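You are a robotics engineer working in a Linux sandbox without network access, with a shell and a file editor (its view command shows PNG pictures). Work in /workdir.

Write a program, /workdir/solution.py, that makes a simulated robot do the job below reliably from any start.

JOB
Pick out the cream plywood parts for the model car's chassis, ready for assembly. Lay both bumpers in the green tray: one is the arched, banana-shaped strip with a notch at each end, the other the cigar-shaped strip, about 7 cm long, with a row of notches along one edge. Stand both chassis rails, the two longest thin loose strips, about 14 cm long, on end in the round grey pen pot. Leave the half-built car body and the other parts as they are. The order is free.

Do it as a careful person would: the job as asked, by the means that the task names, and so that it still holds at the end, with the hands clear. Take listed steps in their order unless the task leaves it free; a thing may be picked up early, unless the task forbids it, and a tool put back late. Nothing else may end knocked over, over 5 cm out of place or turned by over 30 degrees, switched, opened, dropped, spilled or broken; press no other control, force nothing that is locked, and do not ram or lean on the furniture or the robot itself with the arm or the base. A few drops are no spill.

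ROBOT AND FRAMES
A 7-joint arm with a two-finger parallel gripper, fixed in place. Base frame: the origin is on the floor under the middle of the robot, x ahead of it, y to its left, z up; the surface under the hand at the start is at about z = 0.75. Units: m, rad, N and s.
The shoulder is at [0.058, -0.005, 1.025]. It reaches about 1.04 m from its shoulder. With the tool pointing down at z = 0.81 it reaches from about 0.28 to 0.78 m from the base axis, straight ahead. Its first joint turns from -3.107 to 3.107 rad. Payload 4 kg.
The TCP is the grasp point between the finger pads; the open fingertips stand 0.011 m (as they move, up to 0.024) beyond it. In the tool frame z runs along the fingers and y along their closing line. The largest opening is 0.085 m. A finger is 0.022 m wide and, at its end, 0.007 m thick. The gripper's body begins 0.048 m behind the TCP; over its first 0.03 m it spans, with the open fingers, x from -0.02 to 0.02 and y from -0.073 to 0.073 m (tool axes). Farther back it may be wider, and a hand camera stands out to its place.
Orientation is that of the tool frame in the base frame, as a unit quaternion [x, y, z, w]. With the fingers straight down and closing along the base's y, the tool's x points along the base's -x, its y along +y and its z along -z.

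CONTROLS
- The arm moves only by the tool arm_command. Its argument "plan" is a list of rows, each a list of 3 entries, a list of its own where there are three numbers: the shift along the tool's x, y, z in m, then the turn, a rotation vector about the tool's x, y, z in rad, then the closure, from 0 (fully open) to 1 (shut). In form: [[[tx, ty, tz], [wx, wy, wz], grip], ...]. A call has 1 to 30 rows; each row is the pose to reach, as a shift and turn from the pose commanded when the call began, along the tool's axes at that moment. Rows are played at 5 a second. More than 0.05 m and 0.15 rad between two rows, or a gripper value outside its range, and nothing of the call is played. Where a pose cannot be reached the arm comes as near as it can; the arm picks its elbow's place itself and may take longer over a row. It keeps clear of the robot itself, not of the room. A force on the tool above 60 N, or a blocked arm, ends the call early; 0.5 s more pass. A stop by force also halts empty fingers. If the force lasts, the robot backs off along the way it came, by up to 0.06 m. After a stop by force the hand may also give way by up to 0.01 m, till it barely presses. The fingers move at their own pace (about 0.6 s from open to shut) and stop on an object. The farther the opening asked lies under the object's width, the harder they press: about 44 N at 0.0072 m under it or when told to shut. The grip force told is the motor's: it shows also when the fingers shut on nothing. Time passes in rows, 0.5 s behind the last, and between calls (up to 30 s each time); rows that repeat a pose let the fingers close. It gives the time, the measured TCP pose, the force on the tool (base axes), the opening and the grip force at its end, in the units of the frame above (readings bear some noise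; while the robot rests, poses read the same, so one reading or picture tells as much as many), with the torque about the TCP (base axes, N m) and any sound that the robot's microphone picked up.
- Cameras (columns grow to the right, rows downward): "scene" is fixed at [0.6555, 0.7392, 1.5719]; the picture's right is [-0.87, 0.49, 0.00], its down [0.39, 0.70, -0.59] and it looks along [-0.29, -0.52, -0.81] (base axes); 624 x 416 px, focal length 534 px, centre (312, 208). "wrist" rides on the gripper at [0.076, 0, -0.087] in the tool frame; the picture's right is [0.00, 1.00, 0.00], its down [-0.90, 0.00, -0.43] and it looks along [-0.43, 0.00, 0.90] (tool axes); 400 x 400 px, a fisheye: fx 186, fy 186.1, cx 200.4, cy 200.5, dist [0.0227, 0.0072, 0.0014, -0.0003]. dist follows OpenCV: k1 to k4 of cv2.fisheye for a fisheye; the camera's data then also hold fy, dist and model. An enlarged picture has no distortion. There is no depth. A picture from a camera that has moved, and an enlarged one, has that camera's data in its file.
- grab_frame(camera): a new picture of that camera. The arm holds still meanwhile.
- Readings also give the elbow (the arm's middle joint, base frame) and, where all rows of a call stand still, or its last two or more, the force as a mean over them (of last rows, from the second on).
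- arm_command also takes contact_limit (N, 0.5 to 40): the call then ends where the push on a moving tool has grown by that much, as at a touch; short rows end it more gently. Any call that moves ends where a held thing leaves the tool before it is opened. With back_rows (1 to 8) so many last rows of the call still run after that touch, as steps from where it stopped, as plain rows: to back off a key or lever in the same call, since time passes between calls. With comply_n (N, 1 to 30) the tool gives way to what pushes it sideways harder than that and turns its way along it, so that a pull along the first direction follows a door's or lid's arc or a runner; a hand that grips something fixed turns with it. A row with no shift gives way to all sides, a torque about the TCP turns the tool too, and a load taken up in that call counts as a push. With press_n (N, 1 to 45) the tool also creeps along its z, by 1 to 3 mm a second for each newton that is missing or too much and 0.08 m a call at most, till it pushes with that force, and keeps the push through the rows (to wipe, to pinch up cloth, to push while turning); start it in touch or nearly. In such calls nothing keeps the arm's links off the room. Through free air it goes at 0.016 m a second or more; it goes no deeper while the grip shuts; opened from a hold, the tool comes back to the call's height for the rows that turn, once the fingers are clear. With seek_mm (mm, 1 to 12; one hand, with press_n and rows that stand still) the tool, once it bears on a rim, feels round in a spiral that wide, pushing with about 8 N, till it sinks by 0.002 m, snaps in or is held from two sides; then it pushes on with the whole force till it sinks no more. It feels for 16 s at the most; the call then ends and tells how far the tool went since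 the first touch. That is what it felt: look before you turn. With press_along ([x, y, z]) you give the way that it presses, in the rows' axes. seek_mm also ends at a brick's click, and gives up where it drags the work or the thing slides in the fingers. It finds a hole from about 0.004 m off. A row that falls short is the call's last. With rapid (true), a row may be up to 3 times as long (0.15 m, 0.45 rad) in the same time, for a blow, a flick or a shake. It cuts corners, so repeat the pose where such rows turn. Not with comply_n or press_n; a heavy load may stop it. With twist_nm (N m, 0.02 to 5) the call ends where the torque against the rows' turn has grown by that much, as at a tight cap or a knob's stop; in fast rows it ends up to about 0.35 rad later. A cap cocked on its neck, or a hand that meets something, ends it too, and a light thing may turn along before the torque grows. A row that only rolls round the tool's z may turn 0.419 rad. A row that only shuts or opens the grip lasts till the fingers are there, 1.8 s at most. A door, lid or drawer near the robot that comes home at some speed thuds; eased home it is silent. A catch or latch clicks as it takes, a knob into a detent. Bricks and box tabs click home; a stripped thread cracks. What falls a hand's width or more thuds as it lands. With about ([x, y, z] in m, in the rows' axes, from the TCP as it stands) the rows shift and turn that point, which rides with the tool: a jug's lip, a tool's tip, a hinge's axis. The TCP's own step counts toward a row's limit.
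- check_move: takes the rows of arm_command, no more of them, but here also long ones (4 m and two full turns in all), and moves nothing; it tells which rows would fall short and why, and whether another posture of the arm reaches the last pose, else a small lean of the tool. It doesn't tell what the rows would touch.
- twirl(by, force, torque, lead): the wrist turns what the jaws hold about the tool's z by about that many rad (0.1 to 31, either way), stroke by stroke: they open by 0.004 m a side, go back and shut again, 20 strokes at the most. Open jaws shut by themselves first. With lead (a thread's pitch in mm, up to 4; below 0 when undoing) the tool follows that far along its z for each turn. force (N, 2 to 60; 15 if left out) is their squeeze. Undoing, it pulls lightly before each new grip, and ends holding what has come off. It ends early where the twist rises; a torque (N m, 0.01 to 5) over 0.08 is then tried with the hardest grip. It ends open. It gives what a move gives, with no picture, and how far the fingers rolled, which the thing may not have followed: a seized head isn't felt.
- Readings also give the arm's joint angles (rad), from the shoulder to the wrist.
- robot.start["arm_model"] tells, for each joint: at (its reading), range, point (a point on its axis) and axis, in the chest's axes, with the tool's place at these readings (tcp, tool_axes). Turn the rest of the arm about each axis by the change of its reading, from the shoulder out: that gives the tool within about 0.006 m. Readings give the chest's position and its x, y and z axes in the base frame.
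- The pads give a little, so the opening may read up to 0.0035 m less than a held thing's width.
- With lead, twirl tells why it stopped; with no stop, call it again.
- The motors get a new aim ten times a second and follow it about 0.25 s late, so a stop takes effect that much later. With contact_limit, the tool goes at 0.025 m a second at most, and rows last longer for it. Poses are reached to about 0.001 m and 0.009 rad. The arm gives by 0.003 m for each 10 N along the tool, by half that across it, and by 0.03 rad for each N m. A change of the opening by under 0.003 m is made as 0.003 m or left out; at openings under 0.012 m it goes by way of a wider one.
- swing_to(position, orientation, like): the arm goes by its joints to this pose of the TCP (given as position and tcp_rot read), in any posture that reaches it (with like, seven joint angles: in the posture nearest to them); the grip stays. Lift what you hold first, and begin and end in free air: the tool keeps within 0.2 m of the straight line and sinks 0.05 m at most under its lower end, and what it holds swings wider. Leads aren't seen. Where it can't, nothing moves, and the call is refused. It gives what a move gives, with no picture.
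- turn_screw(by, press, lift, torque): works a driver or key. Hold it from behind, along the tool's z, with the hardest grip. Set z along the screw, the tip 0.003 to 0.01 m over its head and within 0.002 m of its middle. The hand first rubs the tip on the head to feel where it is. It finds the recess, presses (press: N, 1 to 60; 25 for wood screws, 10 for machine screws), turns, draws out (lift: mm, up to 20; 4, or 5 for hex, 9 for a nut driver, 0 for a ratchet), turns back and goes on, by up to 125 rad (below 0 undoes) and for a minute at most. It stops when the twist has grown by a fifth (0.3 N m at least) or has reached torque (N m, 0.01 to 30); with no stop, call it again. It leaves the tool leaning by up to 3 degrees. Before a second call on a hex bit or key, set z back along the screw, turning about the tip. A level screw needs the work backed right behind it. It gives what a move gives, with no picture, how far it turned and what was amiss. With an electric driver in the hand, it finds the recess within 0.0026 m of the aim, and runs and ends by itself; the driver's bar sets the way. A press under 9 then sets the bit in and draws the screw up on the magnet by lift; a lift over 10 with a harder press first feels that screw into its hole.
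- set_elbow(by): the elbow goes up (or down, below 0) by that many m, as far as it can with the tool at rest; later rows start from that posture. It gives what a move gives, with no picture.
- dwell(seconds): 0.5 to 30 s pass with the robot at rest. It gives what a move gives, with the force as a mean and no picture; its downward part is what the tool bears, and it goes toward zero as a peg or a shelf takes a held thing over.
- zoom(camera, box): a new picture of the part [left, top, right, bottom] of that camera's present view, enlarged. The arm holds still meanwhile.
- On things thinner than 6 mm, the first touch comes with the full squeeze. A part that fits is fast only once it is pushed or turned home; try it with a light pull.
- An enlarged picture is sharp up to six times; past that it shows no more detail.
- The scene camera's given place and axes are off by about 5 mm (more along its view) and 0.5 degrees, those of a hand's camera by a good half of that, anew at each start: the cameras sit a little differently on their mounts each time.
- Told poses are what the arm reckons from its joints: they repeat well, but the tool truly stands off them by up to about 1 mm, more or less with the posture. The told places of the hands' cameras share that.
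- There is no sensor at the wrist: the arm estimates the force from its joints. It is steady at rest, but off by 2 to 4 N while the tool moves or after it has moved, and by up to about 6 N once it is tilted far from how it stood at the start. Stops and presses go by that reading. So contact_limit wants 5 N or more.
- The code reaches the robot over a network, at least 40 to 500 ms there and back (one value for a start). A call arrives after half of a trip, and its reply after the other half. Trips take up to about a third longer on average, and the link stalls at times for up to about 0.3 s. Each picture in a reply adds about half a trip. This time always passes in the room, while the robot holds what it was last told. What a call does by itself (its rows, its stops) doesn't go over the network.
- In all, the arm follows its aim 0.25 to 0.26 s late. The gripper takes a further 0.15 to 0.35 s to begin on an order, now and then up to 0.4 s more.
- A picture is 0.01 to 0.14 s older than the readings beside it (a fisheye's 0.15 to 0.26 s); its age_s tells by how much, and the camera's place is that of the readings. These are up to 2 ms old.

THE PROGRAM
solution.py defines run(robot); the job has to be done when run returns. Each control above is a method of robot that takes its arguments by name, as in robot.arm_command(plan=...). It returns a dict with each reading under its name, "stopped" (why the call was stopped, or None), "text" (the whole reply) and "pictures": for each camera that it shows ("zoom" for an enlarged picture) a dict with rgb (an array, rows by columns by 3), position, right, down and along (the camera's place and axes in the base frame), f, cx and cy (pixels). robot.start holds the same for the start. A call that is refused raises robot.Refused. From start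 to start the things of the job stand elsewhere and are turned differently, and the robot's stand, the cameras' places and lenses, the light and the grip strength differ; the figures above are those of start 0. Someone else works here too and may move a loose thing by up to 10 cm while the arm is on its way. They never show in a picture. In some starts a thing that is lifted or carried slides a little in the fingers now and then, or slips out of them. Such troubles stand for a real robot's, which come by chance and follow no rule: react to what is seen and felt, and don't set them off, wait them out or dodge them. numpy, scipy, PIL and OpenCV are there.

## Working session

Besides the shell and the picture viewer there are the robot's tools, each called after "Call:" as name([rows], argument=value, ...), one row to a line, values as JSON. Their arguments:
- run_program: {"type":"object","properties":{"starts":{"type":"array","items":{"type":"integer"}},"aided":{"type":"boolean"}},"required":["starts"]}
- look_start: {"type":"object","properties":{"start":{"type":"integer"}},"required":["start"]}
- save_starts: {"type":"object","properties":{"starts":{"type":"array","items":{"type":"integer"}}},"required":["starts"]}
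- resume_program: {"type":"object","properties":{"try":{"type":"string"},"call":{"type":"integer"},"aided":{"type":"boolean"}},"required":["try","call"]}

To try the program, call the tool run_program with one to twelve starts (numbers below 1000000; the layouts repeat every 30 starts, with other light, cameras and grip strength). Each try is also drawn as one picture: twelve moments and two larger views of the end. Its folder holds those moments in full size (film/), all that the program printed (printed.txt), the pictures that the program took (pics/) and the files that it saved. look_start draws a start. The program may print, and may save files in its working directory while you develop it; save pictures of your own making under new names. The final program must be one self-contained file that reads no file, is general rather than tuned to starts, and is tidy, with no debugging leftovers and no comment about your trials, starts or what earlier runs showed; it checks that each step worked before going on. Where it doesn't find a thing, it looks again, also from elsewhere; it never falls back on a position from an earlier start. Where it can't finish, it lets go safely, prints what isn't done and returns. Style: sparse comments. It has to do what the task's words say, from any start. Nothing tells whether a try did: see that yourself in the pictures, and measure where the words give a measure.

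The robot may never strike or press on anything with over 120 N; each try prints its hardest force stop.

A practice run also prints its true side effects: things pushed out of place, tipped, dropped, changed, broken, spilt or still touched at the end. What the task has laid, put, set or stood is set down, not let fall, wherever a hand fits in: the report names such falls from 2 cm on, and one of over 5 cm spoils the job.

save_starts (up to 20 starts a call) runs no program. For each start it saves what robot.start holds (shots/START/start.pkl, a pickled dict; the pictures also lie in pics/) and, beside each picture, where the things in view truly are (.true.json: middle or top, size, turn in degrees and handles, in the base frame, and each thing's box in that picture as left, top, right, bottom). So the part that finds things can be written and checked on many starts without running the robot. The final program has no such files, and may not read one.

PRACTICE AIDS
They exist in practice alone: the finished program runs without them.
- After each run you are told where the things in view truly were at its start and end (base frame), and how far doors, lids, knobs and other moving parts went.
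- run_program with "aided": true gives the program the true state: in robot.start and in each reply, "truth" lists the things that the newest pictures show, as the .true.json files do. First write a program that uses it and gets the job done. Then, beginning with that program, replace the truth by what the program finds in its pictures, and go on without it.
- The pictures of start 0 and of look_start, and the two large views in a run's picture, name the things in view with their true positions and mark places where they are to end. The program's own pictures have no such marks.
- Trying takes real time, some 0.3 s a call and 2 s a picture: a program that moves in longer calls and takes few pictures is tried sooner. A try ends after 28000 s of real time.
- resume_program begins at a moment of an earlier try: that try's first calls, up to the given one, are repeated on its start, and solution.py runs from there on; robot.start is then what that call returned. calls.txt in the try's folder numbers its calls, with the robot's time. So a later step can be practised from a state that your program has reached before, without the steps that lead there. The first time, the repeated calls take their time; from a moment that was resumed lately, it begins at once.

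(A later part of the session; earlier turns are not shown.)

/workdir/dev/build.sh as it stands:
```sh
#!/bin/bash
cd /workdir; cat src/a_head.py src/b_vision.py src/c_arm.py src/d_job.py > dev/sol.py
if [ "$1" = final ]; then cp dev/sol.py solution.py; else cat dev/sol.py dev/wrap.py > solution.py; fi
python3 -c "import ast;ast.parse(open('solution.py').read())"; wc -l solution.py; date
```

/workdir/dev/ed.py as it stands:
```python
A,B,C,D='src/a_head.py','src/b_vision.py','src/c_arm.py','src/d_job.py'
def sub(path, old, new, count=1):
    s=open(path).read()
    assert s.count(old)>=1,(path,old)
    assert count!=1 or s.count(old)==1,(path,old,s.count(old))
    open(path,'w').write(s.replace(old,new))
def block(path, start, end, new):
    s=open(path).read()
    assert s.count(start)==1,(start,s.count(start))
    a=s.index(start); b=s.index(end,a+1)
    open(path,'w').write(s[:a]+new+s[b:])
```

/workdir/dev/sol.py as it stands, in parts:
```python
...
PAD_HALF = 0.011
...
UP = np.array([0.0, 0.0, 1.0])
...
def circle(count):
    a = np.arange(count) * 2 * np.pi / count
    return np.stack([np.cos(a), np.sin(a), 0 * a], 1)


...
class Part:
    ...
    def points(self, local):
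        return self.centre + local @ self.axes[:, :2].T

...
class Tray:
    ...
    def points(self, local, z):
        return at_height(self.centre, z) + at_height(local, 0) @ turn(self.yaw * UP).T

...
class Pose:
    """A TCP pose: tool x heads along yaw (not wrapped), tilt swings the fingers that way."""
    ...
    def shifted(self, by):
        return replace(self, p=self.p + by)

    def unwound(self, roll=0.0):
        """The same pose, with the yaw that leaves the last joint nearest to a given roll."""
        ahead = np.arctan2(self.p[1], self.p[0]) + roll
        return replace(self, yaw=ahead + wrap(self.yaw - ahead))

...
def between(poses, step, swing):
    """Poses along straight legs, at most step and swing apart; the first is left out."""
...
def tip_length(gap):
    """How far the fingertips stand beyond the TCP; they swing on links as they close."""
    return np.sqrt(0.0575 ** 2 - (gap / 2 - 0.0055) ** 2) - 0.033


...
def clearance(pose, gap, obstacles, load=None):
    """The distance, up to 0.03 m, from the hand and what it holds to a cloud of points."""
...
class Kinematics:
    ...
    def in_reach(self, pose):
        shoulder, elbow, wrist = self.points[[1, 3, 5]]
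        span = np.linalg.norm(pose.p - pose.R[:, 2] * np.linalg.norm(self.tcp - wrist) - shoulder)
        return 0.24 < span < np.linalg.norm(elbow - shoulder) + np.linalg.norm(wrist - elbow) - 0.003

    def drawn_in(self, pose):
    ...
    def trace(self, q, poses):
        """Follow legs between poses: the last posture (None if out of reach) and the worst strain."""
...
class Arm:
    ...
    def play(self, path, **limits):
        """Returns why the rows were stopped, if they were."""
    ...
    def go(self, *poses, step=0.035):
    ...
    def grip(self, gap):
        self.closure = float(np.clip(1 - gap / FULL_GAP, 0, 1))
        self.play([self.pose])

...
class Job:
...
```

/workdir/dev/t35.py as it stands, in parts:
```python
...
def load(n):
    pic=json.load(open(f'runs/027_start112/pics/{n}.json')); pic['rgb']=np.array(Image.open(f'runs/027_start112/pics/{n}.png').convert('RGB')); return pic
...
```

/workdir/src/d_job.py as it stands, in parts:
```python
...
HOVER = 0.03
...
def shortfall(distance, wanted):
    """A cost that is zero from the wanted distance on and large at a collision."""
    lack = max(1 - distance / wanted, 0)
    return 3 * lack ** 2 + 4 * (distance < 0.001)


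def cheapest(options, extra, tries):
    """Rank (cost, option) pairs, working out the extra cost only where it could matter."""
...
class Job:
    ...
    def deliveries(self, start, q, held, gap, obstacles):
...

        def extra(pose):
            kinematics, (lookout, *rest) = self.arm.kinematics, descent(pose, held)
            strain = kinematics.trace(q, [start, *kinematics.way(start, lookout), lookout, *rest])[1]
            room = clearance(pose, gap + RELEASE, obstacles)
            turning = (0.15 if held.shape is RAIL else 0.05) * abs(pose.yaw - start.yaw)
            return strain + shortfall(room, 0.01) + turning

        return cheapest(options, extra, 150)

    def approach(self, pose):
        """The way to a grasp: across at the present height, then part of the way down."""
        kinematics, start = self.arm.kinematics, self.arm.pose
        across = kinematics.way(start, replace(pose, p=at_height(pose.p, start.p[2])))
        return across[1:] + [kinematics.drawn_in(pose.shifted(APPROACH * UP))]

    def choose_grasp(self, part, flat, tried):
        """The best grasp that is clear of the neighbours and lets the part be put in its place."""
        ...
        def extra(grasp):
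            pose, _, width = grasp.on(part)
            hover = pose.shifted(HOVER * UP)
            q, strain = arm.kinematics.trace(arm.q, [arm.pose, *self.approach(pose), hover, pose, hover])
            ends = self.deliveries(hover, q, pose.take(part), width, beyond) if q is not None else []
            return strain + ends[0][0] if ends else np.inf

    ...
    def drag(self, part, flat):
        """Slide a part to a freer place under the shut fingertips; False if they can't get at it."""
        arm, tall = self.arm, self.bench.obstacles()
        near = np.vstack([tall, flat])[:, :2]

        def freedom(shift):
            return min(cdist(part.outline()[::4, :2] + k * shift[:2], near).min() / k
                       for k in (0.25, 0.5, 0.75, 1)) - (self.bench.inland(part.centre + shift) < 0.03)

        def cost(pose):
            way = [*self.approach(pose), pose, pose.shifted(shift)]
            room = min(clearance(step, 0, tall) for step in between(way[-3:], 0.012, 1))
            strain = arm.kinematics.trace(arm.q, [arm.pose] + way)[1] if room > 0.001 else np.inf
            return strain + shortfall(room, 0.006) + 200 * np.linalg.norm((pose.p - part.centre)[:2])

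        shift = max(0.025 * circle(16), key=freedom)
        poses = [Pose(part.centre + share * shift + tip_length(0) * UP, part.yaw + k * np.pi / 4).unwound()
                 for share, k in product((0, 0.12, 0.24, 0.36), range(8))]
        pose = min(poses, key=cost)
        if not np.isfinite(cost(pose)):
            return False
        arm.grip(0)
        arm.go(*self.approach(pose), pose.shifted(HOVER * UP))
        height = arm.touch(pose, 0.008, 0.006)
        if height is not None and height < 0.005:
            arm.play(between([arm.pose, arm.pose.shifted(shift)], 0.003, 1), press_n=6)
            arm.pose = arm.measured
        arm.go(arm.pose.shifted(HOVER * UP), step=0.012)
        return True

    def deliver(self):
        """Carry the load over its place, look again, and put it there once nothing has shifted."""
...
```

```bash
cd /workdir && python3 - <<'E'
import sys; sys.path.insert(0,'dev')
from ed import *
sub(D,'''            arm.play(between([arm.pose, arm.pose.shifted(shift)], 0.003, 1), press_n=6)
            arm.pose = arm.measured
        arm.go(arm.pose.shifted(HOVER * UP), step=0.012)
        return True
''','''            arm.play(between([arm.pose, arm.pose.shifted(shift)], 0.003, 1), press_n=6)
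        # Pressing moves the commanded pose, so it is read anew in free air.
        arm.play(between([arm.pose, arm.pose.shifted(HOVER * UP)], 0.012, 1))
        arm.pose = arm.measured
        return True
''')
E
ls; ls tries 2>/dev/null | tail -20; cat dev/drop_wall.py dev/only_bumpers.py; cat dev/t38.py
```

```text
dev
pics
runs
shots
solution.py
src
start0

_lay, _drops = Job.lay, {}
def _lay_or_drop(self, goal):
    arm, bench = self.arm, self.bench
    shape = arm.load.shape
    n = _drops[shape] = _drops.get(shape, 0) + 1
    if n > 2: return _lay(self, goal)
    rng = np.random.default_rng(int(abs(bench.pot[0]) * 1e5) + n + 10 * (shape is CIGAR))
    for _ in range(200):
        k = rng.integers(4); ax = k % 2; sign = 1 if k < 2 else -1
        local = np.zeros(2); local[ax] = sign * (TRAY_HALF[ax] - 0.0015 + rng.uniform(-0.026, 0.022)); local[1 - ax] = rng.uniform(-0.6, 0.6) * TRAY_HALF[1 - ax]
        yaw = bench.tray.yaw + ax * np.pi / 2 + rng.uniform(-1.0, 1.0) + np.pi * rng.integers(2)
        if n == 1:
            local[ax] = sign * (TRAY_HALF[ax] + rng.uniform(0.011, 0.016)); yaw = bench.tray.yaw + (1 - ax) * np.pi / 2 + rng.uniform(-0.1, 0.1) + np.pi * rng.integers(2)
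        pose = resting(arm.load, arm.gap, bench.tray.points(local, TRAY_TOP + 0.002), yaw)
        up = pose.shifted(0.02 * UP)
        if abs(pose.yaw - arm.pose.yaw) < 2.2 and arm.kinematics.trace(arm.q, [arm.pose, up, pose])[1] < 1 and clearance(pose, arm.gap + RELEASE, bench.obstacles()) > 0.001: break
    arm.go(up, pose); arm.release(arm.gap + RELEASE); arm.go(up)
    r = self.robot.grab_frame(camera='wrist')
    print('DROP', [(t['centre'], t['tilt']) for t in r.get('truth', []) if t['name'] == ('front bumper' if shape is CIGAR else 'rear bumper')])
    raise Mishap('let go on the wall')
Job.lay = _lay_or_drop

Job.undone = lambda self: [s for s in (CIGAR, BANANA) if s not in self.bench.laid]
import pickle,sys
for run in sys.argv[1:]:
    log=pickle.load(open(f'runs/{run}/log.pkl','rb')); last=None; print(run)
    for n,(name,kw,r) in enumerate(log):
        if isinstance(r,dict):
            t=[(t['top'][:2],t['yaw']) for t in r.get('truth',[]) if t['name']=='parts tray' and 'top' in t]
            if t and t!=last: print(' ',n,name,t); last=t
            if 'press_n' in kw: print('  PRESS',n,r['text'].split('truth')[0][-420:].replace('\n',' | '))
```

```bash
cd /workdir && ls runs | tail -30; for r in $(ls runs | grep '^034'); do echo $r; python3 dev/t38.py $r | grep -c PRESS; done
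```

```text
026_start43
026_start44
026_start46
026_start47
026_start53
027_start108
027_start109
027_start110
027_start111
027_start112
027_start113
027_start114
027_start115
027_start116
027_start117
027_start118
027_start119
028_start112
029_start112
030_start112
031_start112
032_start112
033_start49
033_start50
033_start51
033_start52
034_start49
034_start50
034_start54
034_start55
034_start49
1
034_start50
1
034_start54
1
034_start55
2
```

```bash
cd /workdir && dev/build.sh && cat dev/sol.py dev/wrap.py dev/only_bumpers.py dev/drop_wall.py > solution.py; cat runs/034_start55/printed.txt | cut -c1-200
```

```text
1775 solution.py
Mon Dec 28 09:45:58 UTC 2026
#53 DROP [([0.657, 0.082, 0.751], 0)]
#53 cigar-shaped bumper: let go on the wall
#66 cigar-shaped bumper: the arm fell short
#100 DROP [([0.705, 0.076, 0.763], 18)]
#100 cigar-shaped bumper: let go on the wall
#170 DROP [([0.759, 0.075, 0.753], 6)]
#170 banana-shaped bumper: let go on the wall
#221 DROP [([0.756, 0.155, 0.763], 13)]
#221 banana-shaped bumper: let go on the wall
#267 Both bumpers lie in the tray and both rails stand in the pot.
#267 cpu 222
```

Call:
run_program(starts=[49,55], aided=true)

```text
start 49: the program ran to its end; ended at 615 s after 249 calls; force stops 0; side effects: none; picture: runs/035_start49/film.png
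truly, at the start (base frame, m): front bumper middle [0.577, 0.403, 0.751], turned 33.0 degrees; parts tray top [0.686, 0.235, 0.751], turned 138.0 degrees; rear bumper middle [0.571, 0.444, 0.751], turned -4.0 degrees; chassis rail middle [0.42, 0.169, 0.751], turned 118.0 degrees; pen pot middle [0.461, 0.392, 0.799], turned 155.0 degrees; chassis rail middle [0.123, 0.579, 0.751], turned -24.0 degrees
truly, at the end (base frame, m): front bumper middle [0.676, 0.224, 0.753], turned -41.0 degrees; parts tray top [0.687, 0.235, 0.751], turned 138.0 degrees; rear bumper middle [0.697, 0.248, 0.753], turned 138.0 degrees; chassis rail middle [0.42, 0.169, 0.751], turned 118.0 degrees; pen pot middle [0.461, 0.392, 0.799], turned 155.0 degrees; chassis rail middle [0.123, 0.579, 0.751], turned -24.0 degrees; parts tray middle [0.687, 0.235, 0.758], turned 138.0 degrees; spoked wheel middle [0.697, 0.369, 0.751], turned 51.0 degrees; spoked wheel middle [0.731, 0.405, 0.751], turned 55.0 degrees; floor plate middle [0.704, 0.423, 0.754], turned -78.0 degrees; seat side middle [0.684, 0.435, 0.751], turned -23.0 degrees; spoked wheel middle [0.727, 0.445, 0.751], turned 39.0 degrees; spoked wheel middle [0.756, 0.432, 0.751], turned 1.0 degrees; wing mirror middle [0.668, 0.47, 0.751], turned -71.0 degrees; plywood sheet middle [0.891, 0.205, 0.751], turned 37.0 degrees; hub disc middle [0.898, 0.256, 0.751], turned 37.0 degrees
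#51 DROP [([0.624, 0.282, 0.751], 0)]
#51 cigar-shaped bumper: let go on the wall
#91 DROP [([0.626, 0.296, 0.751], 0)]
#91 cigar-shaped bumper: let go on the wall
#92 while backing off: the arm fell short
#135 the arm fell short
#136 the arm fell short
#176 DROP [([0.633, 0.303, 0.751], 0)]
#176 banana-shaped bumper: let go on the wall
#205 DROP [([0.736, 0.168, 0.76], 24)]
#205 banana-shaped bumper: let go on the wall
#249 Both bumpers lie in the tray and both rails stand in the pot.
#249 cpu 189

start 55: the program ran to its end; ended at 465 s after 226 calls; force stops 0; side effects: none; picture: runs/035_start55/film.png
truly, at the start (base frame, m): front bumper middle [0.577, 0.403, 0.751], turned 33.0 degrees; parts tray top [0.725, 0.125, 0.751], turned 46.0 degrees; rear bumper middle [0.571, 0.444, 0.751], turned -4.0 degrees; chassis rail middle [0.808, 0.024, 0.751], turned -28.0 degrees; pen pot middle [0.28, 0.567, 0.799], turned 107.0 degrees; chassis rail middle [0.073, 0.445, 0.751], turned -170.0 degrees
truly, at the end (base frame, m): front bumper middle [0.792, 0.114, 0.751], turned 50.0 degrees; parts tray top [0.725, 0.125, 0.751], turned 46.0 degrees; rear bumper middle [0.79, 0.163, 0.765], turned -123.0 degrees; chassis rail middle [0.808, 0.024, 0.751], turned -28.0 degrees; pen pot middle [0.28, 0.567, 0.799], turned 107.0 degrees; chassis rail middle [0.073, 0.445, 0.751], turned -170.0 degrees; parts tray middle [0.725, 0.125, 0.758], turned 46.0 degrees; spoked wheel middle [0.697, 0.369, 0.751], turned 51.0 degrees; plywood sheet middle [0.891, 0.205, 0.751], turned 37.0 degrees; hub disc middle [0.898, 0.256, 0.751], turned 37.0 degrees; spoked wheel middle [0.731, 0.405, 0.751], turned 55.0 degrees; floor plate middle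 [0.704, 0.423, 0.754], turned -78.0 degrees; seat side middle [0.684, 0.435, 0.751], turned -23.0 degrees; spoked wheel middle [0.756, 0.432, 0.751], turned 1.0 degrees; spoked wheel middle [0.727, 0.445, 0.751], turned 39.0 degrees; wing mirror middle [0.668, 0.47, 0.751], turned -71.0 degrees
#53 DROP [([0.792, 0.114, 0.751], 0)]
#53 cigar-shaped bumper: let go on the wall
#63 cigar-shaped bumper: there is no safe way to take it
#101 DROP [([0.754, 0.204, 0.751], 0)]
#101 banana-shaped bumper: let go on the wall
#136 DROP [([0.79, 0.163, 0.765], 21)]
#136 banana-shaped bumper: let go on the wall
#146 banana-shaped bumper: there is no safe way to take it
#169 cigar-shaped bumper: there is no safe way to take it
#182 banana-shaped bumper: there is no safe way to take it
#205 cigar-shaped bumper: there is no safe way to take it
#218 banana-shaped bumper: there is no safe way to take it
#226 Not seen in place: cigar-shaped bumper, banana-shaped bumper
#226 cpu 237
```

```bash
cd /workdir && grep -n "Pressing moves" src/d_job.py; cat dev/tr.sh; dev/tr.sh 035_start49 84 96 260; echo ...; dev/tr.sh 035_start49 128 140 260
```

```text
631:        # Pressing moves the commanded pose, so it is read anew in free air.
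#!/bin/bash
# tr.sh RUN FROM TO
awk -v a=$2 -v b=$3 '{ if (match($0,/^   #[0-9]+/)) n=substr($0,5,RLENGTH-4)+0; if (n>=a && n<=b) print }' /workdir/runs/$1/trace.txt | grep -v -e find_parts -e find_tray -e ' zoom ' -e grab_frame -e ' dwell ' | sed -e 's/ F=\[[^]]*\]//' -e 's/np.float64//g' -e 's/arm_command //' -e 's/STOP stopped in row/STOP/' | cut -c1-${4:-200}
   #84 rows=18 t=226.4 p=[0.6931, 0.2391, 0.808] gap=0.0164 g=17.1 q=[0.26, 1.28, -0.02, 0.42, -0.19, 1.58, 2.14]  
 fit_held -> <cigar- c=[0.6918, 0.2407, 0.7854] yaw=138.1 pitch=0.3 s=0.999> (0.5s)
 find_pot -> [[0.7373, 0.427], 0.1721] (0.6s)
   #88 rows=9 t=234.1 p=[0.6332, 0.2836, 0.7958] gap=0.0164 g=17.2 q=[0.4, 1.26, -0.07, 0.5, -0.02, 1.61, 2.76]  
   #89 rows=1 t=235.5 p=[0.6323, 0.2833, 0.794] gap=0.0256 g=0.1 q=[0.4, 1.26, -0.07, 0.5, -0.02, 1.61, 2.76]  
   #90 rows=1 t=236.9 p=[0.632, 0.2835, 0.8139] gap=0.0256 g=0.1 q=[0.4, 1.24, -0.07, 0.49, -0.02, 1.64, 2.75]  
>> DROP [([0.626, 0.296, 0.751], 0)]
>> cigar-shaped bumper: let go on the wall
   #92 rows=5 t=240.2 p=[0.6313, 0.2826, 0.9283] gap=0.0256 g=0.0 q=[0.41, 1.28, -0.08, 0.02, -0.03, 2.06, 2.73]  
>> while backing off: the arm fell short
   #93 rows=1 t=241.4 p=[0.6216, 0.2778, 0.9554] gap=0.0256 g=0.1 q=[0.41, 1.19, -0.09, 0.14, -0.02, 2.04, 2.73]  
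   #94 rows=28 t=248.0 p=[0.5524, 0.2481, 0.9555] gap=0.0256 g=0.1 q=[0.73, 0.67, 0.5, 1.25, -0.32, 1.29, 0.19]  
 find_pot -> [[0.4609, 0.3928], 1.9538] (0.5s)
...
 find_pot -> [[0.4623, 0.3901], 0.5789] (0.4s)
   #129 rows=1 t=333.9 p=[0.6829, 0.2274, 0.808] gap=0.0159 g=17.4 q=[0.19, 1.37, -0.25, 0.26, -0.06, 1.74, 2.17]  
 offset [0.4, 0.4, -0.3] [-0.003, -0.001, 0.004]
   #130 rows=5 t=335.8 p=[0.683, 0.2274, 0.7848] gap=0.0159 g=17.1 q=[0.18, 1.39, -0.25, 0.29, -0.05, 1.69, 2.18]  
   #131 rows=14 t=339.5 p=[0.6839, 0.2276, 0.7785] gap=0.0159 g=16.9 q=[0.18, 1.4, -0.25, 0.28, -0.05, 1.68, 2.19] STOP 13: the force on the tool changed by as much as was asked; the commanded po 
 touch -> 0.0002 (0.0s)
   #132 rows=1 t=341.1 p=[0.6827, 0.2266, 0.7784] gap=0.0252 g=0.0 q=[0.18, 1.39, -0.25, 0.3, -0.05, 1.67, 2.19]  
   #133 rows=3 t=342.6 p=[0.6833, 0.2273, 0.8086] gap=0.0252 g=0.1 q=[0.19, 1.37, -0.25, 0.26, -0.05, 1.74, 2.17]  
 lay -> True (0.0s)
   #134 rows=5 t=345.8 p=[0.6555, 0.2165, 0.9551] gap=0.0252 g=0.2 q=[0.14, 1.2, -0.74, 0.23, 0.37, 1.95, 2.05]  
   #135 rows=2 t=347.0 p=[0.6549, 0.2175, 0.9713] gap=0.0252 g=0.0 q=[0.19, 1.23, -0.73, 0.08, 0.38, 2.05, 2.07]  
>> the arm fell short
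   #136 rows=2 t=348.6 p=[0.6482, 0.2143, 0.9921] gap=0.0252 g=0.0 q=[0.18, 1.17, -0.45, 0.13, 0.1, 2.05, 2.07]  
>> the arm fell short
   #137 rows=24 t=354.5 p=[0.6128, 0.2122, 0.9541] gap=0.0252 g=0.1 q=[0.38, 0.75, 0.04, 1.04, -0.04, 1.35, -0.01]  
 find_pot -> [[0.4616, 0.3959], 0.4611] (0.5s)
 find_overlying -> <banana c=[0.6823, 0.2307, 0.7588] yaw=137.1 pitch=0.0 s=0.420> (1.4s)
```

```bash
cd /workdir && python3 dev/t38.py 035_start49 035_start55; dev/tr.sh 035_start55 50 66 220; echo; dev/tr.sh 034_start55 50 70 220
```

```text
035_start49
  0 start [([0.686, 0.235], 138.0)]
  PRESS 61 005, 0.7768] | tcp_rot: [0.316, 0.949, 0.001, 0.004] | ft_force: [2.2, -2.1, 1.9] | wrist_torque: [0.38, 0.28, -0.15] | finger_gap: 0.0 | grasp_force: 26.1 | joint angles: [0.546, 1.002, 0.099, 1.124, -0.094, 1.012, 2.054] | elbow: [0.3657, 0.1799, 1.251] | joints allow a turn about the tool's z of: [5.585, -1.571] | chest position: [0.0001, -0.0001, 1.0246] | chest axes: [[1.0, 0.0, 0.0001], [0.0, 1.0, 0.0001], [-0.0001, -0.0001, 1.0]]
  PRESS 102 .3122, 0.7765] | tcp_rot: [0.455, 0.891, 0.002, 0.005] | ft_force: [1.9, -4.2, 6.2] | wrist_torque: [0.35, -0.14, 0.04] | finger_gap: 0.0 | grasp_force: 25.7 | joint angles: [0.55, 1.023, 0.079, 1.075, -0.073, 1.037, 1.726] | elbow: [0.3691, 0.183, 1.244] | joints allow a turn about the tool's z of: [5.236, -1.745] | chest position: [0.0001, -0.0001, 1.0246] | chest axes: [[1.0, 0.0, 0.0001], [0.0, 1.0, 0.0001], [-0.0001, -0.0001, 1.0]]
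  191 arm_command [([0.687, 0.235], 138.0)]
035_start55
  0 start [([0.725, 0.125], 46.0)]
  98 arm_command [([0.725, 0.126], 46.0)]
  133 arm_command [([0.725, 0.125], 46.0)]
   #50 rows=3 t=136.4 p=[0.7885, 0.11, 0.7947] gap=0.016 g=14.4 q=[-0.07, 1.2, -0.49, 0.74, 0.32, 1.08, 0.63]  
   #51 rows=1 t=137.4 p=[0.7887, 0.1104, 0.7944] gap=0.0252 g=0.1 q=[-0.07, 1.2, -0.49, 0.74, 0.32, 1.08, 0.63]  
   #52 rows=1 t=138.2 p=[0.7885, 0.1096, 0.8143] gap=0.0252 g=0.1 q=[-0.07, 1.18, -0.49, 0.72, 0.31, 1.12, 0.64]  
>> DROP [([0.792, 0.114, 0.751], 0)]
>> cigar-shaped bumper: let go on the wall
   #54 rows=6 t=140.1 p=[0.7886, 0.1102, 0.9548] gap=0.0252 g=0.1 q=[-0.01, 1.1, -0.48, 0.41, 0.28, 1.48, 0.66]  
   #55 rows=8 t=142.3 p=[0.6924, 0.097, 0.9545] gap=0.0252 g=0.0 q=[0.03, 0.92, -0.36, 0.76, 0.28, 1.5, -0.14]  
 find_pot -> [[0.7111, 0.3912], 0.2430] (0.4s)
 find -> [<cigar- c=[0.7923, 0.1137, 0.753] yaw=50.7 pitch=0.0 s=0.962>, view] (5.6s)
   #59 rows=3 t=150.8 p=[0.6746, 0.1846, 0.9553] gap=0.0252 g=0.0 q=[0.17, 0.92, -0.37, 0.74, 0.29, 1.51, -0.15]  
 find_pot -> [[0.7262, 0.4288], 0.4660] (0.5s)
   #61 rows=6 t=153.5 p=[0.6993, 0.013, 0.9547] gap=0.0252 g=0.0 q=[-0.1, 0.91, -0.35, 0.76, 0.27, 1.5, -0.12]  
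 find_pot -> [[0.628, -0.2086], 0.2404] (0.6s)
   #63 rows=3 t=155.8 p=[0.6925, 0.0989, 0.955] gap=0.0252 g=0.1 q=[0.04, 0.92, -0.36, 0.75, 0.28, 1.51, -0.14]  
 choose_grasp -> None (1.4s)
 drag -> False (1.8s)
>> cigar-shaped bumper: there is no safe way to take it
   #64 rows=2 t=159.9 p=[0.6491, 0.1117, 0.9552] gap=0.0252 g=0.1 q=[0.03, 0.8, -0.37, 1.0, 0.27, 1.39, -0.17]  
 find_pot -> [[0.7266, 0.4265], 0.5155] (0.8s)

   #50 rows=17 t=145.5 p=[0.6594, 0.0799, 0.7938] gap=0.0163 g=14.9 q=[-0.24, 1.2, -0.82, 0.92, 0.56, 1.37, 1.99]  
   #51 rows=1 t=146.5 p=[0.6594, 0.08, 0.7938] gap=0.0257 g=0.1 q=[-0.24, 1.2, -0.82, 0.92, 0.56, 1.37, 1.99]  
   #52 rows=1 t=147.3 p=[0.6593, 0.0797, 0.8147] gap=0.0257 g=0.1 q=[-0.24, 1.18, -0.83, 0.91, 0.55, 1.41, 2.0]  
>> DROP [([0.657, 0.082, 0.751], 0)]
>> cigar-shaped bumper: let go on the wall
   #54 rows=6 t=149.2 p=[0.6591, 0.0795, 0.9551] gap=0.0257 g=0.1 q=[-0.18, 1.04, -0.84, 0.68, 0.48, 1.72, 2.03]  
   #55 rows=3 t=150.4 p=[0.659, 0.0796, 1.0054] gap=0.0257 g=0.0 q=[-0.13, 1.03, -0.83, 0.5, 0.47, 1.87, 2.06]  
   #56 swing_to rows=0 t=157.1 p=[0.5843, 0.0707, 1.0049] gap=0.0257 g=0.1 q=[0.13, 0.56, -0.0, 1.23, 0.0, 1.35, -0.02]  
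   #57 rows=2 t=158.1 p=[0.5844, 0.0705, 0.9544] gap=0.0257 g=0.0 q=[0.13, 0.59, -0.0, 1.34, 0.0, 1.22, -0.02]  
 find_pot -> [[0.5304, -0.121], 0.3206] (0.9s)
 find -> [<cigar- c=[0.6572, 0.0817, 0.753] yaw=133.0 pitch=0.0 s=0.964>, view] (9.5s)
 choose_grasp -> None (0.6s)
   #61 rows=1 t=172.4 p=[0.5844, 0.0705, 0.9547] gap=0.0 g=21.3 q=[0.13, 0.59, -0.0, 1.34, 0.0, 1.22, -0.02]  
   #62 rows=13 t=175.7 p=[0.6552, 0.0798, 0.807] gap=0.0 g=22.2 q=[0.07, 0.92, -0.13, 1.21, 0.12, 1.02, 0.53]  
 offset [0.1, 0.2, -0.2] [0.004, 0.001, -0.005]
   #63 rows=5 t=177.3 p=[0.6549, 0.0798, 0.7846] gap=0.0 g=22.0 q=[0.07, 0.95, -0.13, 1.23, 0.13, 0.97, 0.53]  
   #64 rows=15 t=180.7 p=[0.6555, 0.0798, 0.7766] gap=0.0 g=17.8 q=[0.07, 0.96, -0.12, 1.23, 0.13, 0.96, 0.53] STOP 14: the force on the tool changed by as much as was asked; the commanded po 
 touch -> -0.0006 (0.0s)
   #65 rows=9 t=183.1 p=[0.6397, 0.0633, 0.7765] gap=0.0 g=17.2 q=[0.04, 0.92, -0.13, 1.32, 0.13, 0.9, 0.55]  
   #66 rows=3 t=184.3 p=[0.6379, 0.0614, 0.8015] gap=0.0 g=21.3 q=[0.04, 0.89, -0.13, 1.31, 0.13, 0.96, 0.55]  
>> cigar-shaped bumper: the arm fell short
   #67 rows=6 t=186.1 p=[0.6378, 0.0612, 0.9557] gap=0.0 g=22.0 q=[0.03, 0.72, -0.15, 1.1, 0.1, 1.32, 0.57]  
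   #68 rows=8 t=188.3 p=[0.5815, 0.0727, 0.9549] gap=0.0 g=21.8 q=[0.13, 0.58, -0.02, 1.35, 0.01, 1.21, -0.01]  
 find_pot -> [[0.5291, -0.1199], 0.3052] (0.7s)
```

```bash
cd /workdir && cat > dev/t40.py <<'E'
import pickle,sys,glob,numpy as np
sys.path.insert(0,'dev')
import sol
from scipy.spatial.transform import Rotation
rows=[]
for run in ['035_start49','035_start55','034_start49','034_start50','034_start54']+[r.split('/')[1] for r in glob.glob('runs/026_*')][:6]:
    try: log=pickle.load(open(f'runs/{run}/log.pkl','rb'))
    except Exception as e: print(run,e); continue
    k=sol.Kinematics(log[0][2])
    s,e,w=k.points[[1,3,5]]
    up,fo=np.linalg.norm(e-s),np.linalg.norm(w-e)
    for n,(name,kw,r) in enumerate(log):
        if name=='arm_command' and isinstance(r,dict) and 'position' in r:
            R=Rotation.from_quat(r['tcp_rot']).as_matrix(); p=np.array(r['position']); q=np.array(r['joint angles'])
            span=p-R[:,2]*np.linalg.norm(k.tcp-w)-s; d=np.linalg.norm(span)
            bend=np.arccos(span@R[:,2]/d)-np.arccos(min((fo**2+d*d-up*up)/(2*fo*d),1))
            rows.append((bend,q[5],q[2],d-up-fo))
            if q[5]>1.9: print(run,n,'bend %.2f q5 %.2f q2 %.2f spare %.4f'%(bend,q[5],q[2],up+fo-d), 'out of reach' in r['text'])
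    del log
print(k.low,k.high,up,fo)
a=np.array(rows); print(len(a),np.percentile(a[:,1]-a[:,0],[0,5,50,95,100]).round(3)); b=a[a[:,1]>1.6]; print(len(b),np.percentile(b[:,1]-b[:,0],[0,5,50,95,100]).round(3))
E
python3 dev/t40.py; grep -l "fell short" runs/02[3-7]*/printed.txt
```

```text
035_start49 92 bend 1.95 q5 2.06 q2 -0.08 spare 0.0045 True
035_start49 93 bend 1.97 q5 2.04 q2 -0.09 spare 0.0062 False
035_start49 134 bend 1.88 q5 1.95 q2 -0.74 spare 0.0110 False
035_start49 135 bend 1.97 q5 2.05 q2 -0.73 spare 0.0055 True
035_start49 136 bend 1.97 q5 2.05 q2 -0.45 spare 0.0068 True
034_start50 122 bend 2.03 q5 2.05 q2 -0.10 spare 0.0126 False
034_start54 125 bend 1.95 q5 1.98 q2 -0.71 spare 0.0075 False
034_start54 156 bend 2.00 q5 2.00 q2 -0.01 spare 0.0097 False
026_start32 94 bend 1.91 q5 1.96 q2 -0.28 spare 0.0118 False
[-3.05433 -2.19911 -3.05433  0.03491 -3.05433 -2.04204 -3.05433] [3.05433 2.19911 3.05433 2.53073 3.05433 2.04204 3.05433] 0.42074548125915745 0.3144632569951536
1125 [-0.025 -0.005  0.02   0.196  1.054]
94 [-0.025 -0.019  0.042  0.365  0.422]
```

```bash
cd /workdir && cp -r src dev/src_v6 && python3 - <<'E'
import sys; sys.path.insert(0,'dev')
from ed import *
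sub(C,'''        shoulder, elbow, wrist = self.points[[1, 3, 5]]
        span = np.linalg.norm(pose.p - pose.R[:, 2] * np.linalg.norm(self.tcp - wrist) - shoulder)
        return 0.24 < span < np.linalg.norm(elbow - shoulder) + np.linalg.norm(wrist - elbow) - 0.003
''','''        """Whether the arm is long enough for a pose, and the wrist bends far enough."""
        chain = np.vstack([self.points[[1, 3, 5]], self.tcp])
        (upper, fore, hand), pointing = np.linalg.norm(np.diff(chain, axis=0), axis=1), pose.R[:, 2]
        line = pose.p - hand * pointing - chain[0]
        span = np.linalg.norm(line)
        if not 0.24 < span < upper + fore - 0.003:
            return False
        droop = np.arccos((fore ** 2 + span ** 2 - upper ** 2) / (2 * fore * span))
        return np.arccos(line @ pointing / span) - droop < self.high[5] - 0.14
''')
block(D,'''        def cost(pose):
            way = [*self.approach(pose), pose, pose.shifted(shift)]''','''        arm.grip(0)
''','''        def extra(pose):
            way = [*self.approach(pose), pose, pose.shifted(shift)]
            room = min(clearance(step, 0, tall) for step in between(way[-3:], 0.012, 1))
            strain = arm.kinematics.trace(arm.q, [arm.pose] + way)[1] if room > 0.001 else np.inf
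            return strain + shortfall(room, 0.006)

        shift, options = max(0.025 * circle(16), key=freedom), []
        for share, k, tilt in product((0, 0.12, 0.24, 0.36), range(8), (0, 0.3, -0.3)):
            pose = Pose(part.centre + share * shift, part.yaw + k * np.pi / 4, tilt)
            pose.p -= pose.R @ [-np.sign(tilt) * PAD_HALF, 0, tip_length(0)]
            options.append((5 * share + 3 * abs(tilt), pose.unwound()))
        ranked = cheapest(options, extra, len(options))
        if not ranked:
            return False
        pose = ranked[0][1]
''')
sub(D,'''            arm.play(between([arm.pose, arm.pose.shifted(shift)], 0.003, 1), press_n=6)
''','''            arm.play(between([arm.pose, arm.pose.shifted(shift)], 0.003, 1),
                     press_n=6, press_along=(-UP @ pose.R).tolist())
''')
E
sed -n '/def drag/,/return True/p' src/d_job.py; dev/build.sh && cat dev/sol.py dev/wrap.py dev/only_bumpers.py > solution.py; sed -n '52,57p;136,140p' runs/035_start55/calls.txt | cut -c1-160
```

```text
    def drag(self, part, flat):
        """Slide a part to a freer place under the shut fingertips; False if they can't get at it."""
        arm, tall = self.arm, self.bench.obstacles()
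        near = np.vstack([tall, flat])[:, :2]

        def freedom(shift):
            return min(cdist(part.outline()[::4, :2] + k * shift[:2], near).min() / k
                       for k in (0.25, 0.5, 0.75, 1)) - (self.bench.inland(part.centre + shift) < 0.03)

        def extra(pose):
            way = [*self.approach(pose), pose, pose.shifted(shift)]
            room = min(clearance(step, 0, tall) for step in between(way[-3:], 0.012, 1))
            strain = arm.kinematics.trace(arm.q, [arm.pose] + way)[1] if room > 0.001 else np.inf
            return strain + shortfall(room, 0.006)

        shift, options = max(0.025 * circle(16), key=freedom), []
        for share, k, tilt in product((0, 0.12, 0.24, 0.36), range(8), (0, 0.3, -0.3)):
            pose = Pose(part.centre + share * shift, part.yaw + k * np.pi / 4, tilt)
            pose.p -= pose.R @ [-np.sign(tilt) * PAD_HALF, 0, tip_length(0)]
            options.append((5 * share + 3 * abs(tilt), pose.unwound()))
        ranked = cheapest(options, extra, len(options))
        if not ranked:
            return False
        pose = ranked[0][1]
        arm.grip(0)
        arm.go(*self.approach(pose), pose.shifted(HOVER * UP))
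        height = arm.touch(pose, 0.008, 0.006)
        if height is not None and height < 0.005:
            arm.play(between([arm.pose, arm.pose.shifted(shift)], 0.003, 1),
                     press_n=6, press_along=(-UP @ pose.R).tolist())
        # Pressing moves the commanded pose, so it is read anew in free air.
        arm.play(between([arm.pose, arm.pose.shifted(HOVER * UP)], 0.012, 1))
        arm.pose = arm.measured
        return True
1785 solution.py
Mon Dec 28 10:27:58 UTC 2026
52 138.2 s arm_command
53 138.2 s grab_frame
54 140.1 s arm_command
55 142.3 s arm_command
56 142.3 s grab_frame
57 148.1 s dwell
136 277.0 s grab_frame
137 278.6 s arm_command
138 281.1 s arm_command
139 281.2 s grab_frame
140 286.6 s dwell
```

Call:
resume_program(try="035_start55", call=138, aided=true)

```text
start 55: the program ran to its end; ended at 281 s after 0 calls; force stops 0; side effects: none; picture: runs/036_start55/film.png
truly, at the start (base frame, m): front bumper middle [0.577, 0.403, 0.751], turned 33.0 degrees; parts tray top [0.725, 0.125, 0.751], turned 46.0 degrees; rear bumper middle [0.571, 0.444, 0.751], turned -4.0 degrees; chassis rail middle [0.808, 0.024, 0.751], turned -28.0 degrees; pen pot middle [0.28, 0.567, 0.799], turned 107.0 degrees; chassis rail middle [0.073, 0.445, 0.751], turned -170.0 degrees
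truly, at the end (base frame, m): front bumper middle [0.792, 0.114, 0.751], turned 50.0 degrees; parts tray top [0.725, 0.125, 0.751], turned 46.0 degrees; rear bumper middle [0.79, 0.163, 0.765], turned -123.0 degrees; chassis rail middle [0.808, 0.024, 0.751], turned -28.0 degrees; pen pot middle [0.28, 0.567, 0.799], turned 107.0 degrees; chassis rail middle [0.073, 0.445, 0.751], turned -170.0 degrees; parts tray middle [0.725, 0.125, 0.758], turned 46.0 degrees; plywood sheet middle [0.891, 0.205, 0.751], turned 37.0 degrees; spoked wheel middle [0.697, 0.369, 0.751], turned 51.0 degrees; hub disc middle [0.898, 0.256, 0.751], turned 37.0 degrees; spoked wheel middle [0.731, 0.405, 0.751], turned 55.0 degrees; floor plate middle [0.704, 0.423, 0.754], turned -78.0 degrees; seat side middle [0.684, 0.435, 0.751], turned -23.0 degrees; spoked wheel middle [0.756, 0.432, 0.751], turned 1.0 degrees; spoked wheel middle [0.727, 0.445, 0.751], turned 39.0 degrees; wing mirror middle [0.668, 0.47, 0.751], turned -71.0 degrees
#0 Traceback (most recent call last):
  File "solution.py", line 1782, in run
    try: _plain_run(spy)
         ~~~~~~~~~~^^^^^
  File "solution.py", line 1729, in run
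    Job(robot).run()
    ~~~^^^^^^^
  File "solution.py", line 1407, in __init__
    self.bench = Bench(robot, self.arm)
                 ~~~~~^^^^^^^^^^^^^^^^^
  File "solution.py", line 1091, in __init__
    self.home, self.home_view = arm.pose, View(pictures["wrist"])
                                               ~~~~~~~~^^^^^^^^^
KeyError: 'wrist'

#0 cpu 1
```

```bash
cd /workdir && ls dev/*.py | tr '\n' ' '; grep -ln "start\[" dev/*.py | head; tail -25 dev/wrap.py
```

```text
dev/col.py dev/drop_wall.py dev/drops.py dev/e1.py dev/e10.py dev/e11.py dev/e2.py dev/e3.py dev/e3b.py dev/e4.py dev/e5.py dev/e6.py dev/e7.py dev/e8.py dev/e9.py dev/ed.py dev/final_v1.py dev/geo.py dev/lib0.py dev/mkpoly.py dev/model0.py dev/only_bumpers.py dev/ov.py dev/ov2.py dev/pics.py dev/potset.py dev/replay.py dev/sheet.py dev/showlog.py dev/sol.py dev/solution_keep.py dev/t1.py dev/t10.py dev/t11.py dev/t12.py dev/t13.py dev/t14.py dev/t15.py dev/t16.py dev/t17.py dev/t18.py dev/t19.py dev/t2.py dev/t20.py dev/t21.py dev/t22.py dev/t23.py dev/t24.py dev/t25.py dev/t26.py dev/t27.py dev/t28.py dev/t29.py dev/t3.py dev/t30.py dev/t31.py dev/t32.py dev/t33.py dev/t34.py dev/t35.py dev/t35b.py dev/t36.py dev/t37.py dev/t38.py dev/t4.py dev/t40.py dev/t5.py dev/t6.py dev/t7.py dev/t8.py dev/t9.py dev/wrap.py dev/x1.py dev/e1.py
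dev/e2.py
dev/final_v1.py
dev/lib0.py
dev/sol.py
dev/solution_keep.py
    if isinstance(v, float): return '%.4f' % v
    return str(v)
def _trace(f, name):
    @_ft.wraps(f)
    def g(*a, **k):
        t = _time.process_time(); r = f(*a, **k)
        _note(f" {name} -> {_fmt(r)} ({_time.process_time() - t:.1f}s)"); return r
    return g
def run(robot):
    spy = _Spy(robot); G = globals()
    def _both(*a): _note('>>', *a); _say(f'#{len(spy.log) - 1}', *a)
    G['print'] = _both
    for n in ('camera_offset', 'find_parts', 'find_tray', 'find_pot', 'fit_held', 'find_standing', 'find_overlying'): G[n] = _trace(G[n], n)
    for n in ('choose_grasp', 'drag', 'route', 'stand', 'lay'): setattr(Job, n, _trace(getattr(Job, n), n))
    for n in ('find', 'confirm', 'count_standing'): setattr(Bench, n, _trace(getattr(Bench, n), n))
    Arm.touch = _trace(Arm.touch, 'touch')
    _touch = Arm.touch
    def touch(self, *a):
        _note(' offset', np.round((self.measured.p - self.pose.p) * 1000, 1).tolist(), np.round(turn_of(self.measured.R.T @ self.pose.R), 3).tolist())
        return _touch(self, *a)
    Arm.touch = touch
    try: _plain_run(spy)
    except Exception: print(_tb.format_exc())
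    finally:
        _pickle.dump(spy.log, open('log.pkl', 'wb')); print('cpu %.0f' % _time.process_time()); open('trace.txt', 'w').write('\n'.join(_lines))
```

```bash
cd /workdir && cat > dev/resumed.py <<'E'

_job_init = Job.__init__
def _resumed_init(self, robot):
    start = robot.start
    if 'wrist' not in start.get('pictures', {}):
        start['pictures'] = {c: robot.grab_frame(camera=c)['pictures'][c] for c in ('scene', 'wrist')}
    _job_init(self, robot)
Job.__init__ = _resumed_init
E
cat dev/sol.py dev/wrap.py dev/only_bumpers.py dev/resumed.py > solution.py; head -30 dev/wrap.py | cut -c1-200
```

```text
# ---- development wrapper
import pickle as _pickle, time as _time, traceback as _tb, functools as _ft
_plain_run = run
_lines = []
_say = print
def _note(*a): _lines.append(' '.join(str(x) for x in a))
class _Spy:
    def __init__(s, robot):
        s._r = robot; s.start = robot.start; s.Refused = robot.Refused; s.log = [('start', {}, robot.start)]
    def __getattr__(s, name):
        f = getattr(s._r, name)
        def call(**kw):
            try: r = f(**kw)
            except s.Refused as e:
                _note('   REFUSED', name, e); s.log.append((name, kw, str(e))); raise
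            s.log.append((name, kw, r)); n = len(s.log) - 1
            if 'position' in r:
                _note(f"   #{n} {name} rows={len(kw.get('plan', []))} t={r['t']} p={r['position']} F={r['ft_force']} gap={r['finger_gap']} g={r['grasp_force']} q={np.round(r['joint angles'], 2).tolist
            elif name == 'check_move': _note(f'   #{n} check', r['text'].split('truth')[0][:200].strip())
            else: _note(f"   #{n} {name} {kw}")
            return r
        return call
def _fmt(v):
    if isinstance(v, Part): return f"<{v.shape.name[:6]} c={np.round(v.centre, 4).tolist()} yaw={np.degrees(v.yaw):.1f} pitch={np.degrees(np.arcsin(np.clip(v.axes[2, 0], -1, 1))):.1f} s={v.score:.3f}>
    if isinstance(v, Shape): return v.name
    if isinstance(v, Pose): return f"<Pose {np.round(v.p, 4).tolist()} {np.degrees([v.yaw, v.tilt, v.lean]).round(1).tolist()}>"
    if isinstance(v, View): return 'view'
    if isinstance(v, (list, tuple)): return '[' + ', '.join(_fmt(x) for x in v[:4]) + ']'
```

Call:
resume_program(try="035_start55", call=138, aided=true)

```text
start 55: the program ran to its end; ended at 700 s after 157 calls; force stops 0; side effects: none; picture: runs/037_start55/film.png
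truly, at the start (base frame, m): front bumper middle [0.577, 0.403, 0.751], turned 33.0 degrees; parts tray top [0.725, 0.125, 0.751], turned 46.0 degrees; rear bumper middle [0.571, 0.444, 0.751], turned -4.0 degrees; chassis rail middle [0.808, 0.024, 0.751], turned -28.0 degrees; pen pot middle [0.28, 0.567, 0.799], turned 107.0 degrees; chassis rail middle [0.073, 0.445, 0.751], turned -170.0 degrees
truly, at the end (base frame, m): front bumper middle [0.731, 0.119, 0.753], turned 46.0 degrees; parts tray top [0.725, 0.125, 0.751], turned 46.0 degrees; rear bumper middle [0.79, 0.163, 0.765], turned -122.0 degrees; chassis rail middle [0.808, 0.024, 0.751], turned -28.0 degrees; pen pot middle [0.28, 0.567, 0.799], turned 107.0 degrees; chassis rail middle [0.073, 0.445, 0.751], turned -170.0 degrees; parts tray middle [0.725, 0.125, 0.758], turned 46.0 degrees; spoked wheel middle [0.697, 0.369, 0.751], turned 51.0 degrees; plywood sheet middle [0.891, 0.205, 0.751], turned 37.0 degrees; hub disc middle [0.898, 0.256, 0.751], turned 37.0 degrees; spoked wheel middle [0.731, 0.405, 0.751], turned 55.0 degrees; floor plate middle [0.704, 0.423, 0.754], turned -78.0 degrees; seat side middle [0.684, 0.435, 0.751], turned -23.0 degrees; spoked wheel middle [0.756, 0.432, 0.751], turned 1.0 degrees; spoked wheel middle [0.727, 0.445, 0.751], turned 39.0 degrees; wing mirror middle [0.668, 0.47, 0.751], turned -71.0 degrees
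#103 banana-shaped bumper: there is no safe way to take it
#126 banana-shaped bumper: there is no safe way to take it
#149 banana-shaped bumper: there is no safe way to take it
#157 Not seen in place: banana-shaped bumper
#157 cpu 270
```

```bash
cd /workdir && python3 dev/t38.py 037_start55 | cut -c1-330; grep -n -e "drag" -e choose_grasp -e "find ->" runs/037_start55/trace.txt | cut -c1-200; dev/tr.sh 037_start55 92 104 200; ls runs/037_start55/
```

```text
037_start55
  0 start [([0.725, 0.125], 46.0)]
  PRESS 37 0.8075, 0.0873, 0.7787] | tcp_rot: [0.892, 0.424, 0.14, -0.065] | ft_force: [0.0, 1.7, 5.5] | wrist_torque: [0.14, 0.28, -0.06] | finger_gap: 0.0 | grasp_force: 17.1 | joint angles: [-0.058, 1.213, -0.26, 0.709, 0.01, 1.026, 0.873] | elbow: [0.453, -0.0279, 1.1729] | joints allow a turn about the tool's z of: [4.189, 
61: find -> [<cigar- c=[0.7912, 0.1133, 0.753] yaw=50.7 pitch=0.0 s=0.951>, view] (5.7s)
69: choose_grasp -> None (1.5s)
78: drag -> True (3.7s)
88: find -> [<cigar- c=[0.8008, 0.0907, 0.753] yaw=50.7 pitch=0.0 s=0.968>, view] (8.8s)
98: choose_grasp -> Grasp(along=np.float64(0.0), facing=1, tilt=np.float64(0.3665191429188092), endwise=False) (1.8s)
197: find -> [<banana c=[0.7897, 0.1624, 0.7658] yaw=-118.5 pitch=25.6 s=0.918>, view] (80.7s)
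205: choose_grasp -> None (1.7s)
206: drag -> False (2.4s)
247: find -> [<banana c=[0.7898, 0.1623, 0.7662] yaw=-119.6 pitch=26.5 s=0.917>, view] (11.9s)
255: choose_grasp -> None (1.4s)
256: drag -> False (2.5s)
297: find -> [<banana c=[0.7897, 0.1625, 0.7664] yaw=-118.6 pitch=27.0 s=0.915>, view] (8.4s)
305: choose_grasp -> None (2.0s)
306: drag -> False (3.1s)
   #95 rows=3 t=553.9 p=[0.6842, 0.1497, 0.954] gap=0.0257 g=0.1 q=[0.23, 0.9, -0.02, 0.74, 0.02, 1.51, -0.03]  
 find_pot -> [[0.7399, 0.4264], 0.4883] (0.7s)
 find_overlying -> <banana c=[0.7917, 0.1621, 0.7479] yaw=-120.0 pitch=0.0 s=0.918> (1.4s)
 find -> [<banana c=[0.7897, 0.1624, 0.7658] yaw=-118.5 pitch=25.6 s=0.918>, view] (80.7s)
   #99 rows=3 t=566.4 p=[0.6636, 0.2237, 0.9546] gap=0.0257 g=0.1 q=[0.34, 0.91, -0.04, 0.73, 0.03, 1.51, -0.04]  
 find_pot -> [[0.7381, 0.4208], 0.3470] (0.6s)
   #101 rows=6 t=569.0 p=[0.6978, 0.0553, 0.9554] gap=0.0257 g=0.1 q=[0.09, 0.89, 0.01, 0.75, -0.0, 1.5, -0.0]  
 find_pot -> [[0.8807, 0.2559], 0.1031] (0.8s)
   #103 rows=3 t=571.4 p=[0.686, 0.1411, 0.9547] gap=0.0257 g=0.2 q=[0.22, 0.9, -0.01, 0.74, 0.01, 1.5, -0.02]  
 choose_grasp -> None (1.7s)
 drag -> False (2.4s)
>> banana-shaped bumper: there is no safe way to take it
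   #104 rows=2 t=576.5 p=[0.6503, 0.1117, 0.9552] gap=0.0257 g=0.0 q=[0.18, 0.77, -0.02, 1.0, 0.01, 1.38, -0.02]  
calls.txt
film
film.png
log.pkl
pics
printed.txt
solution.py
trace.txt
```

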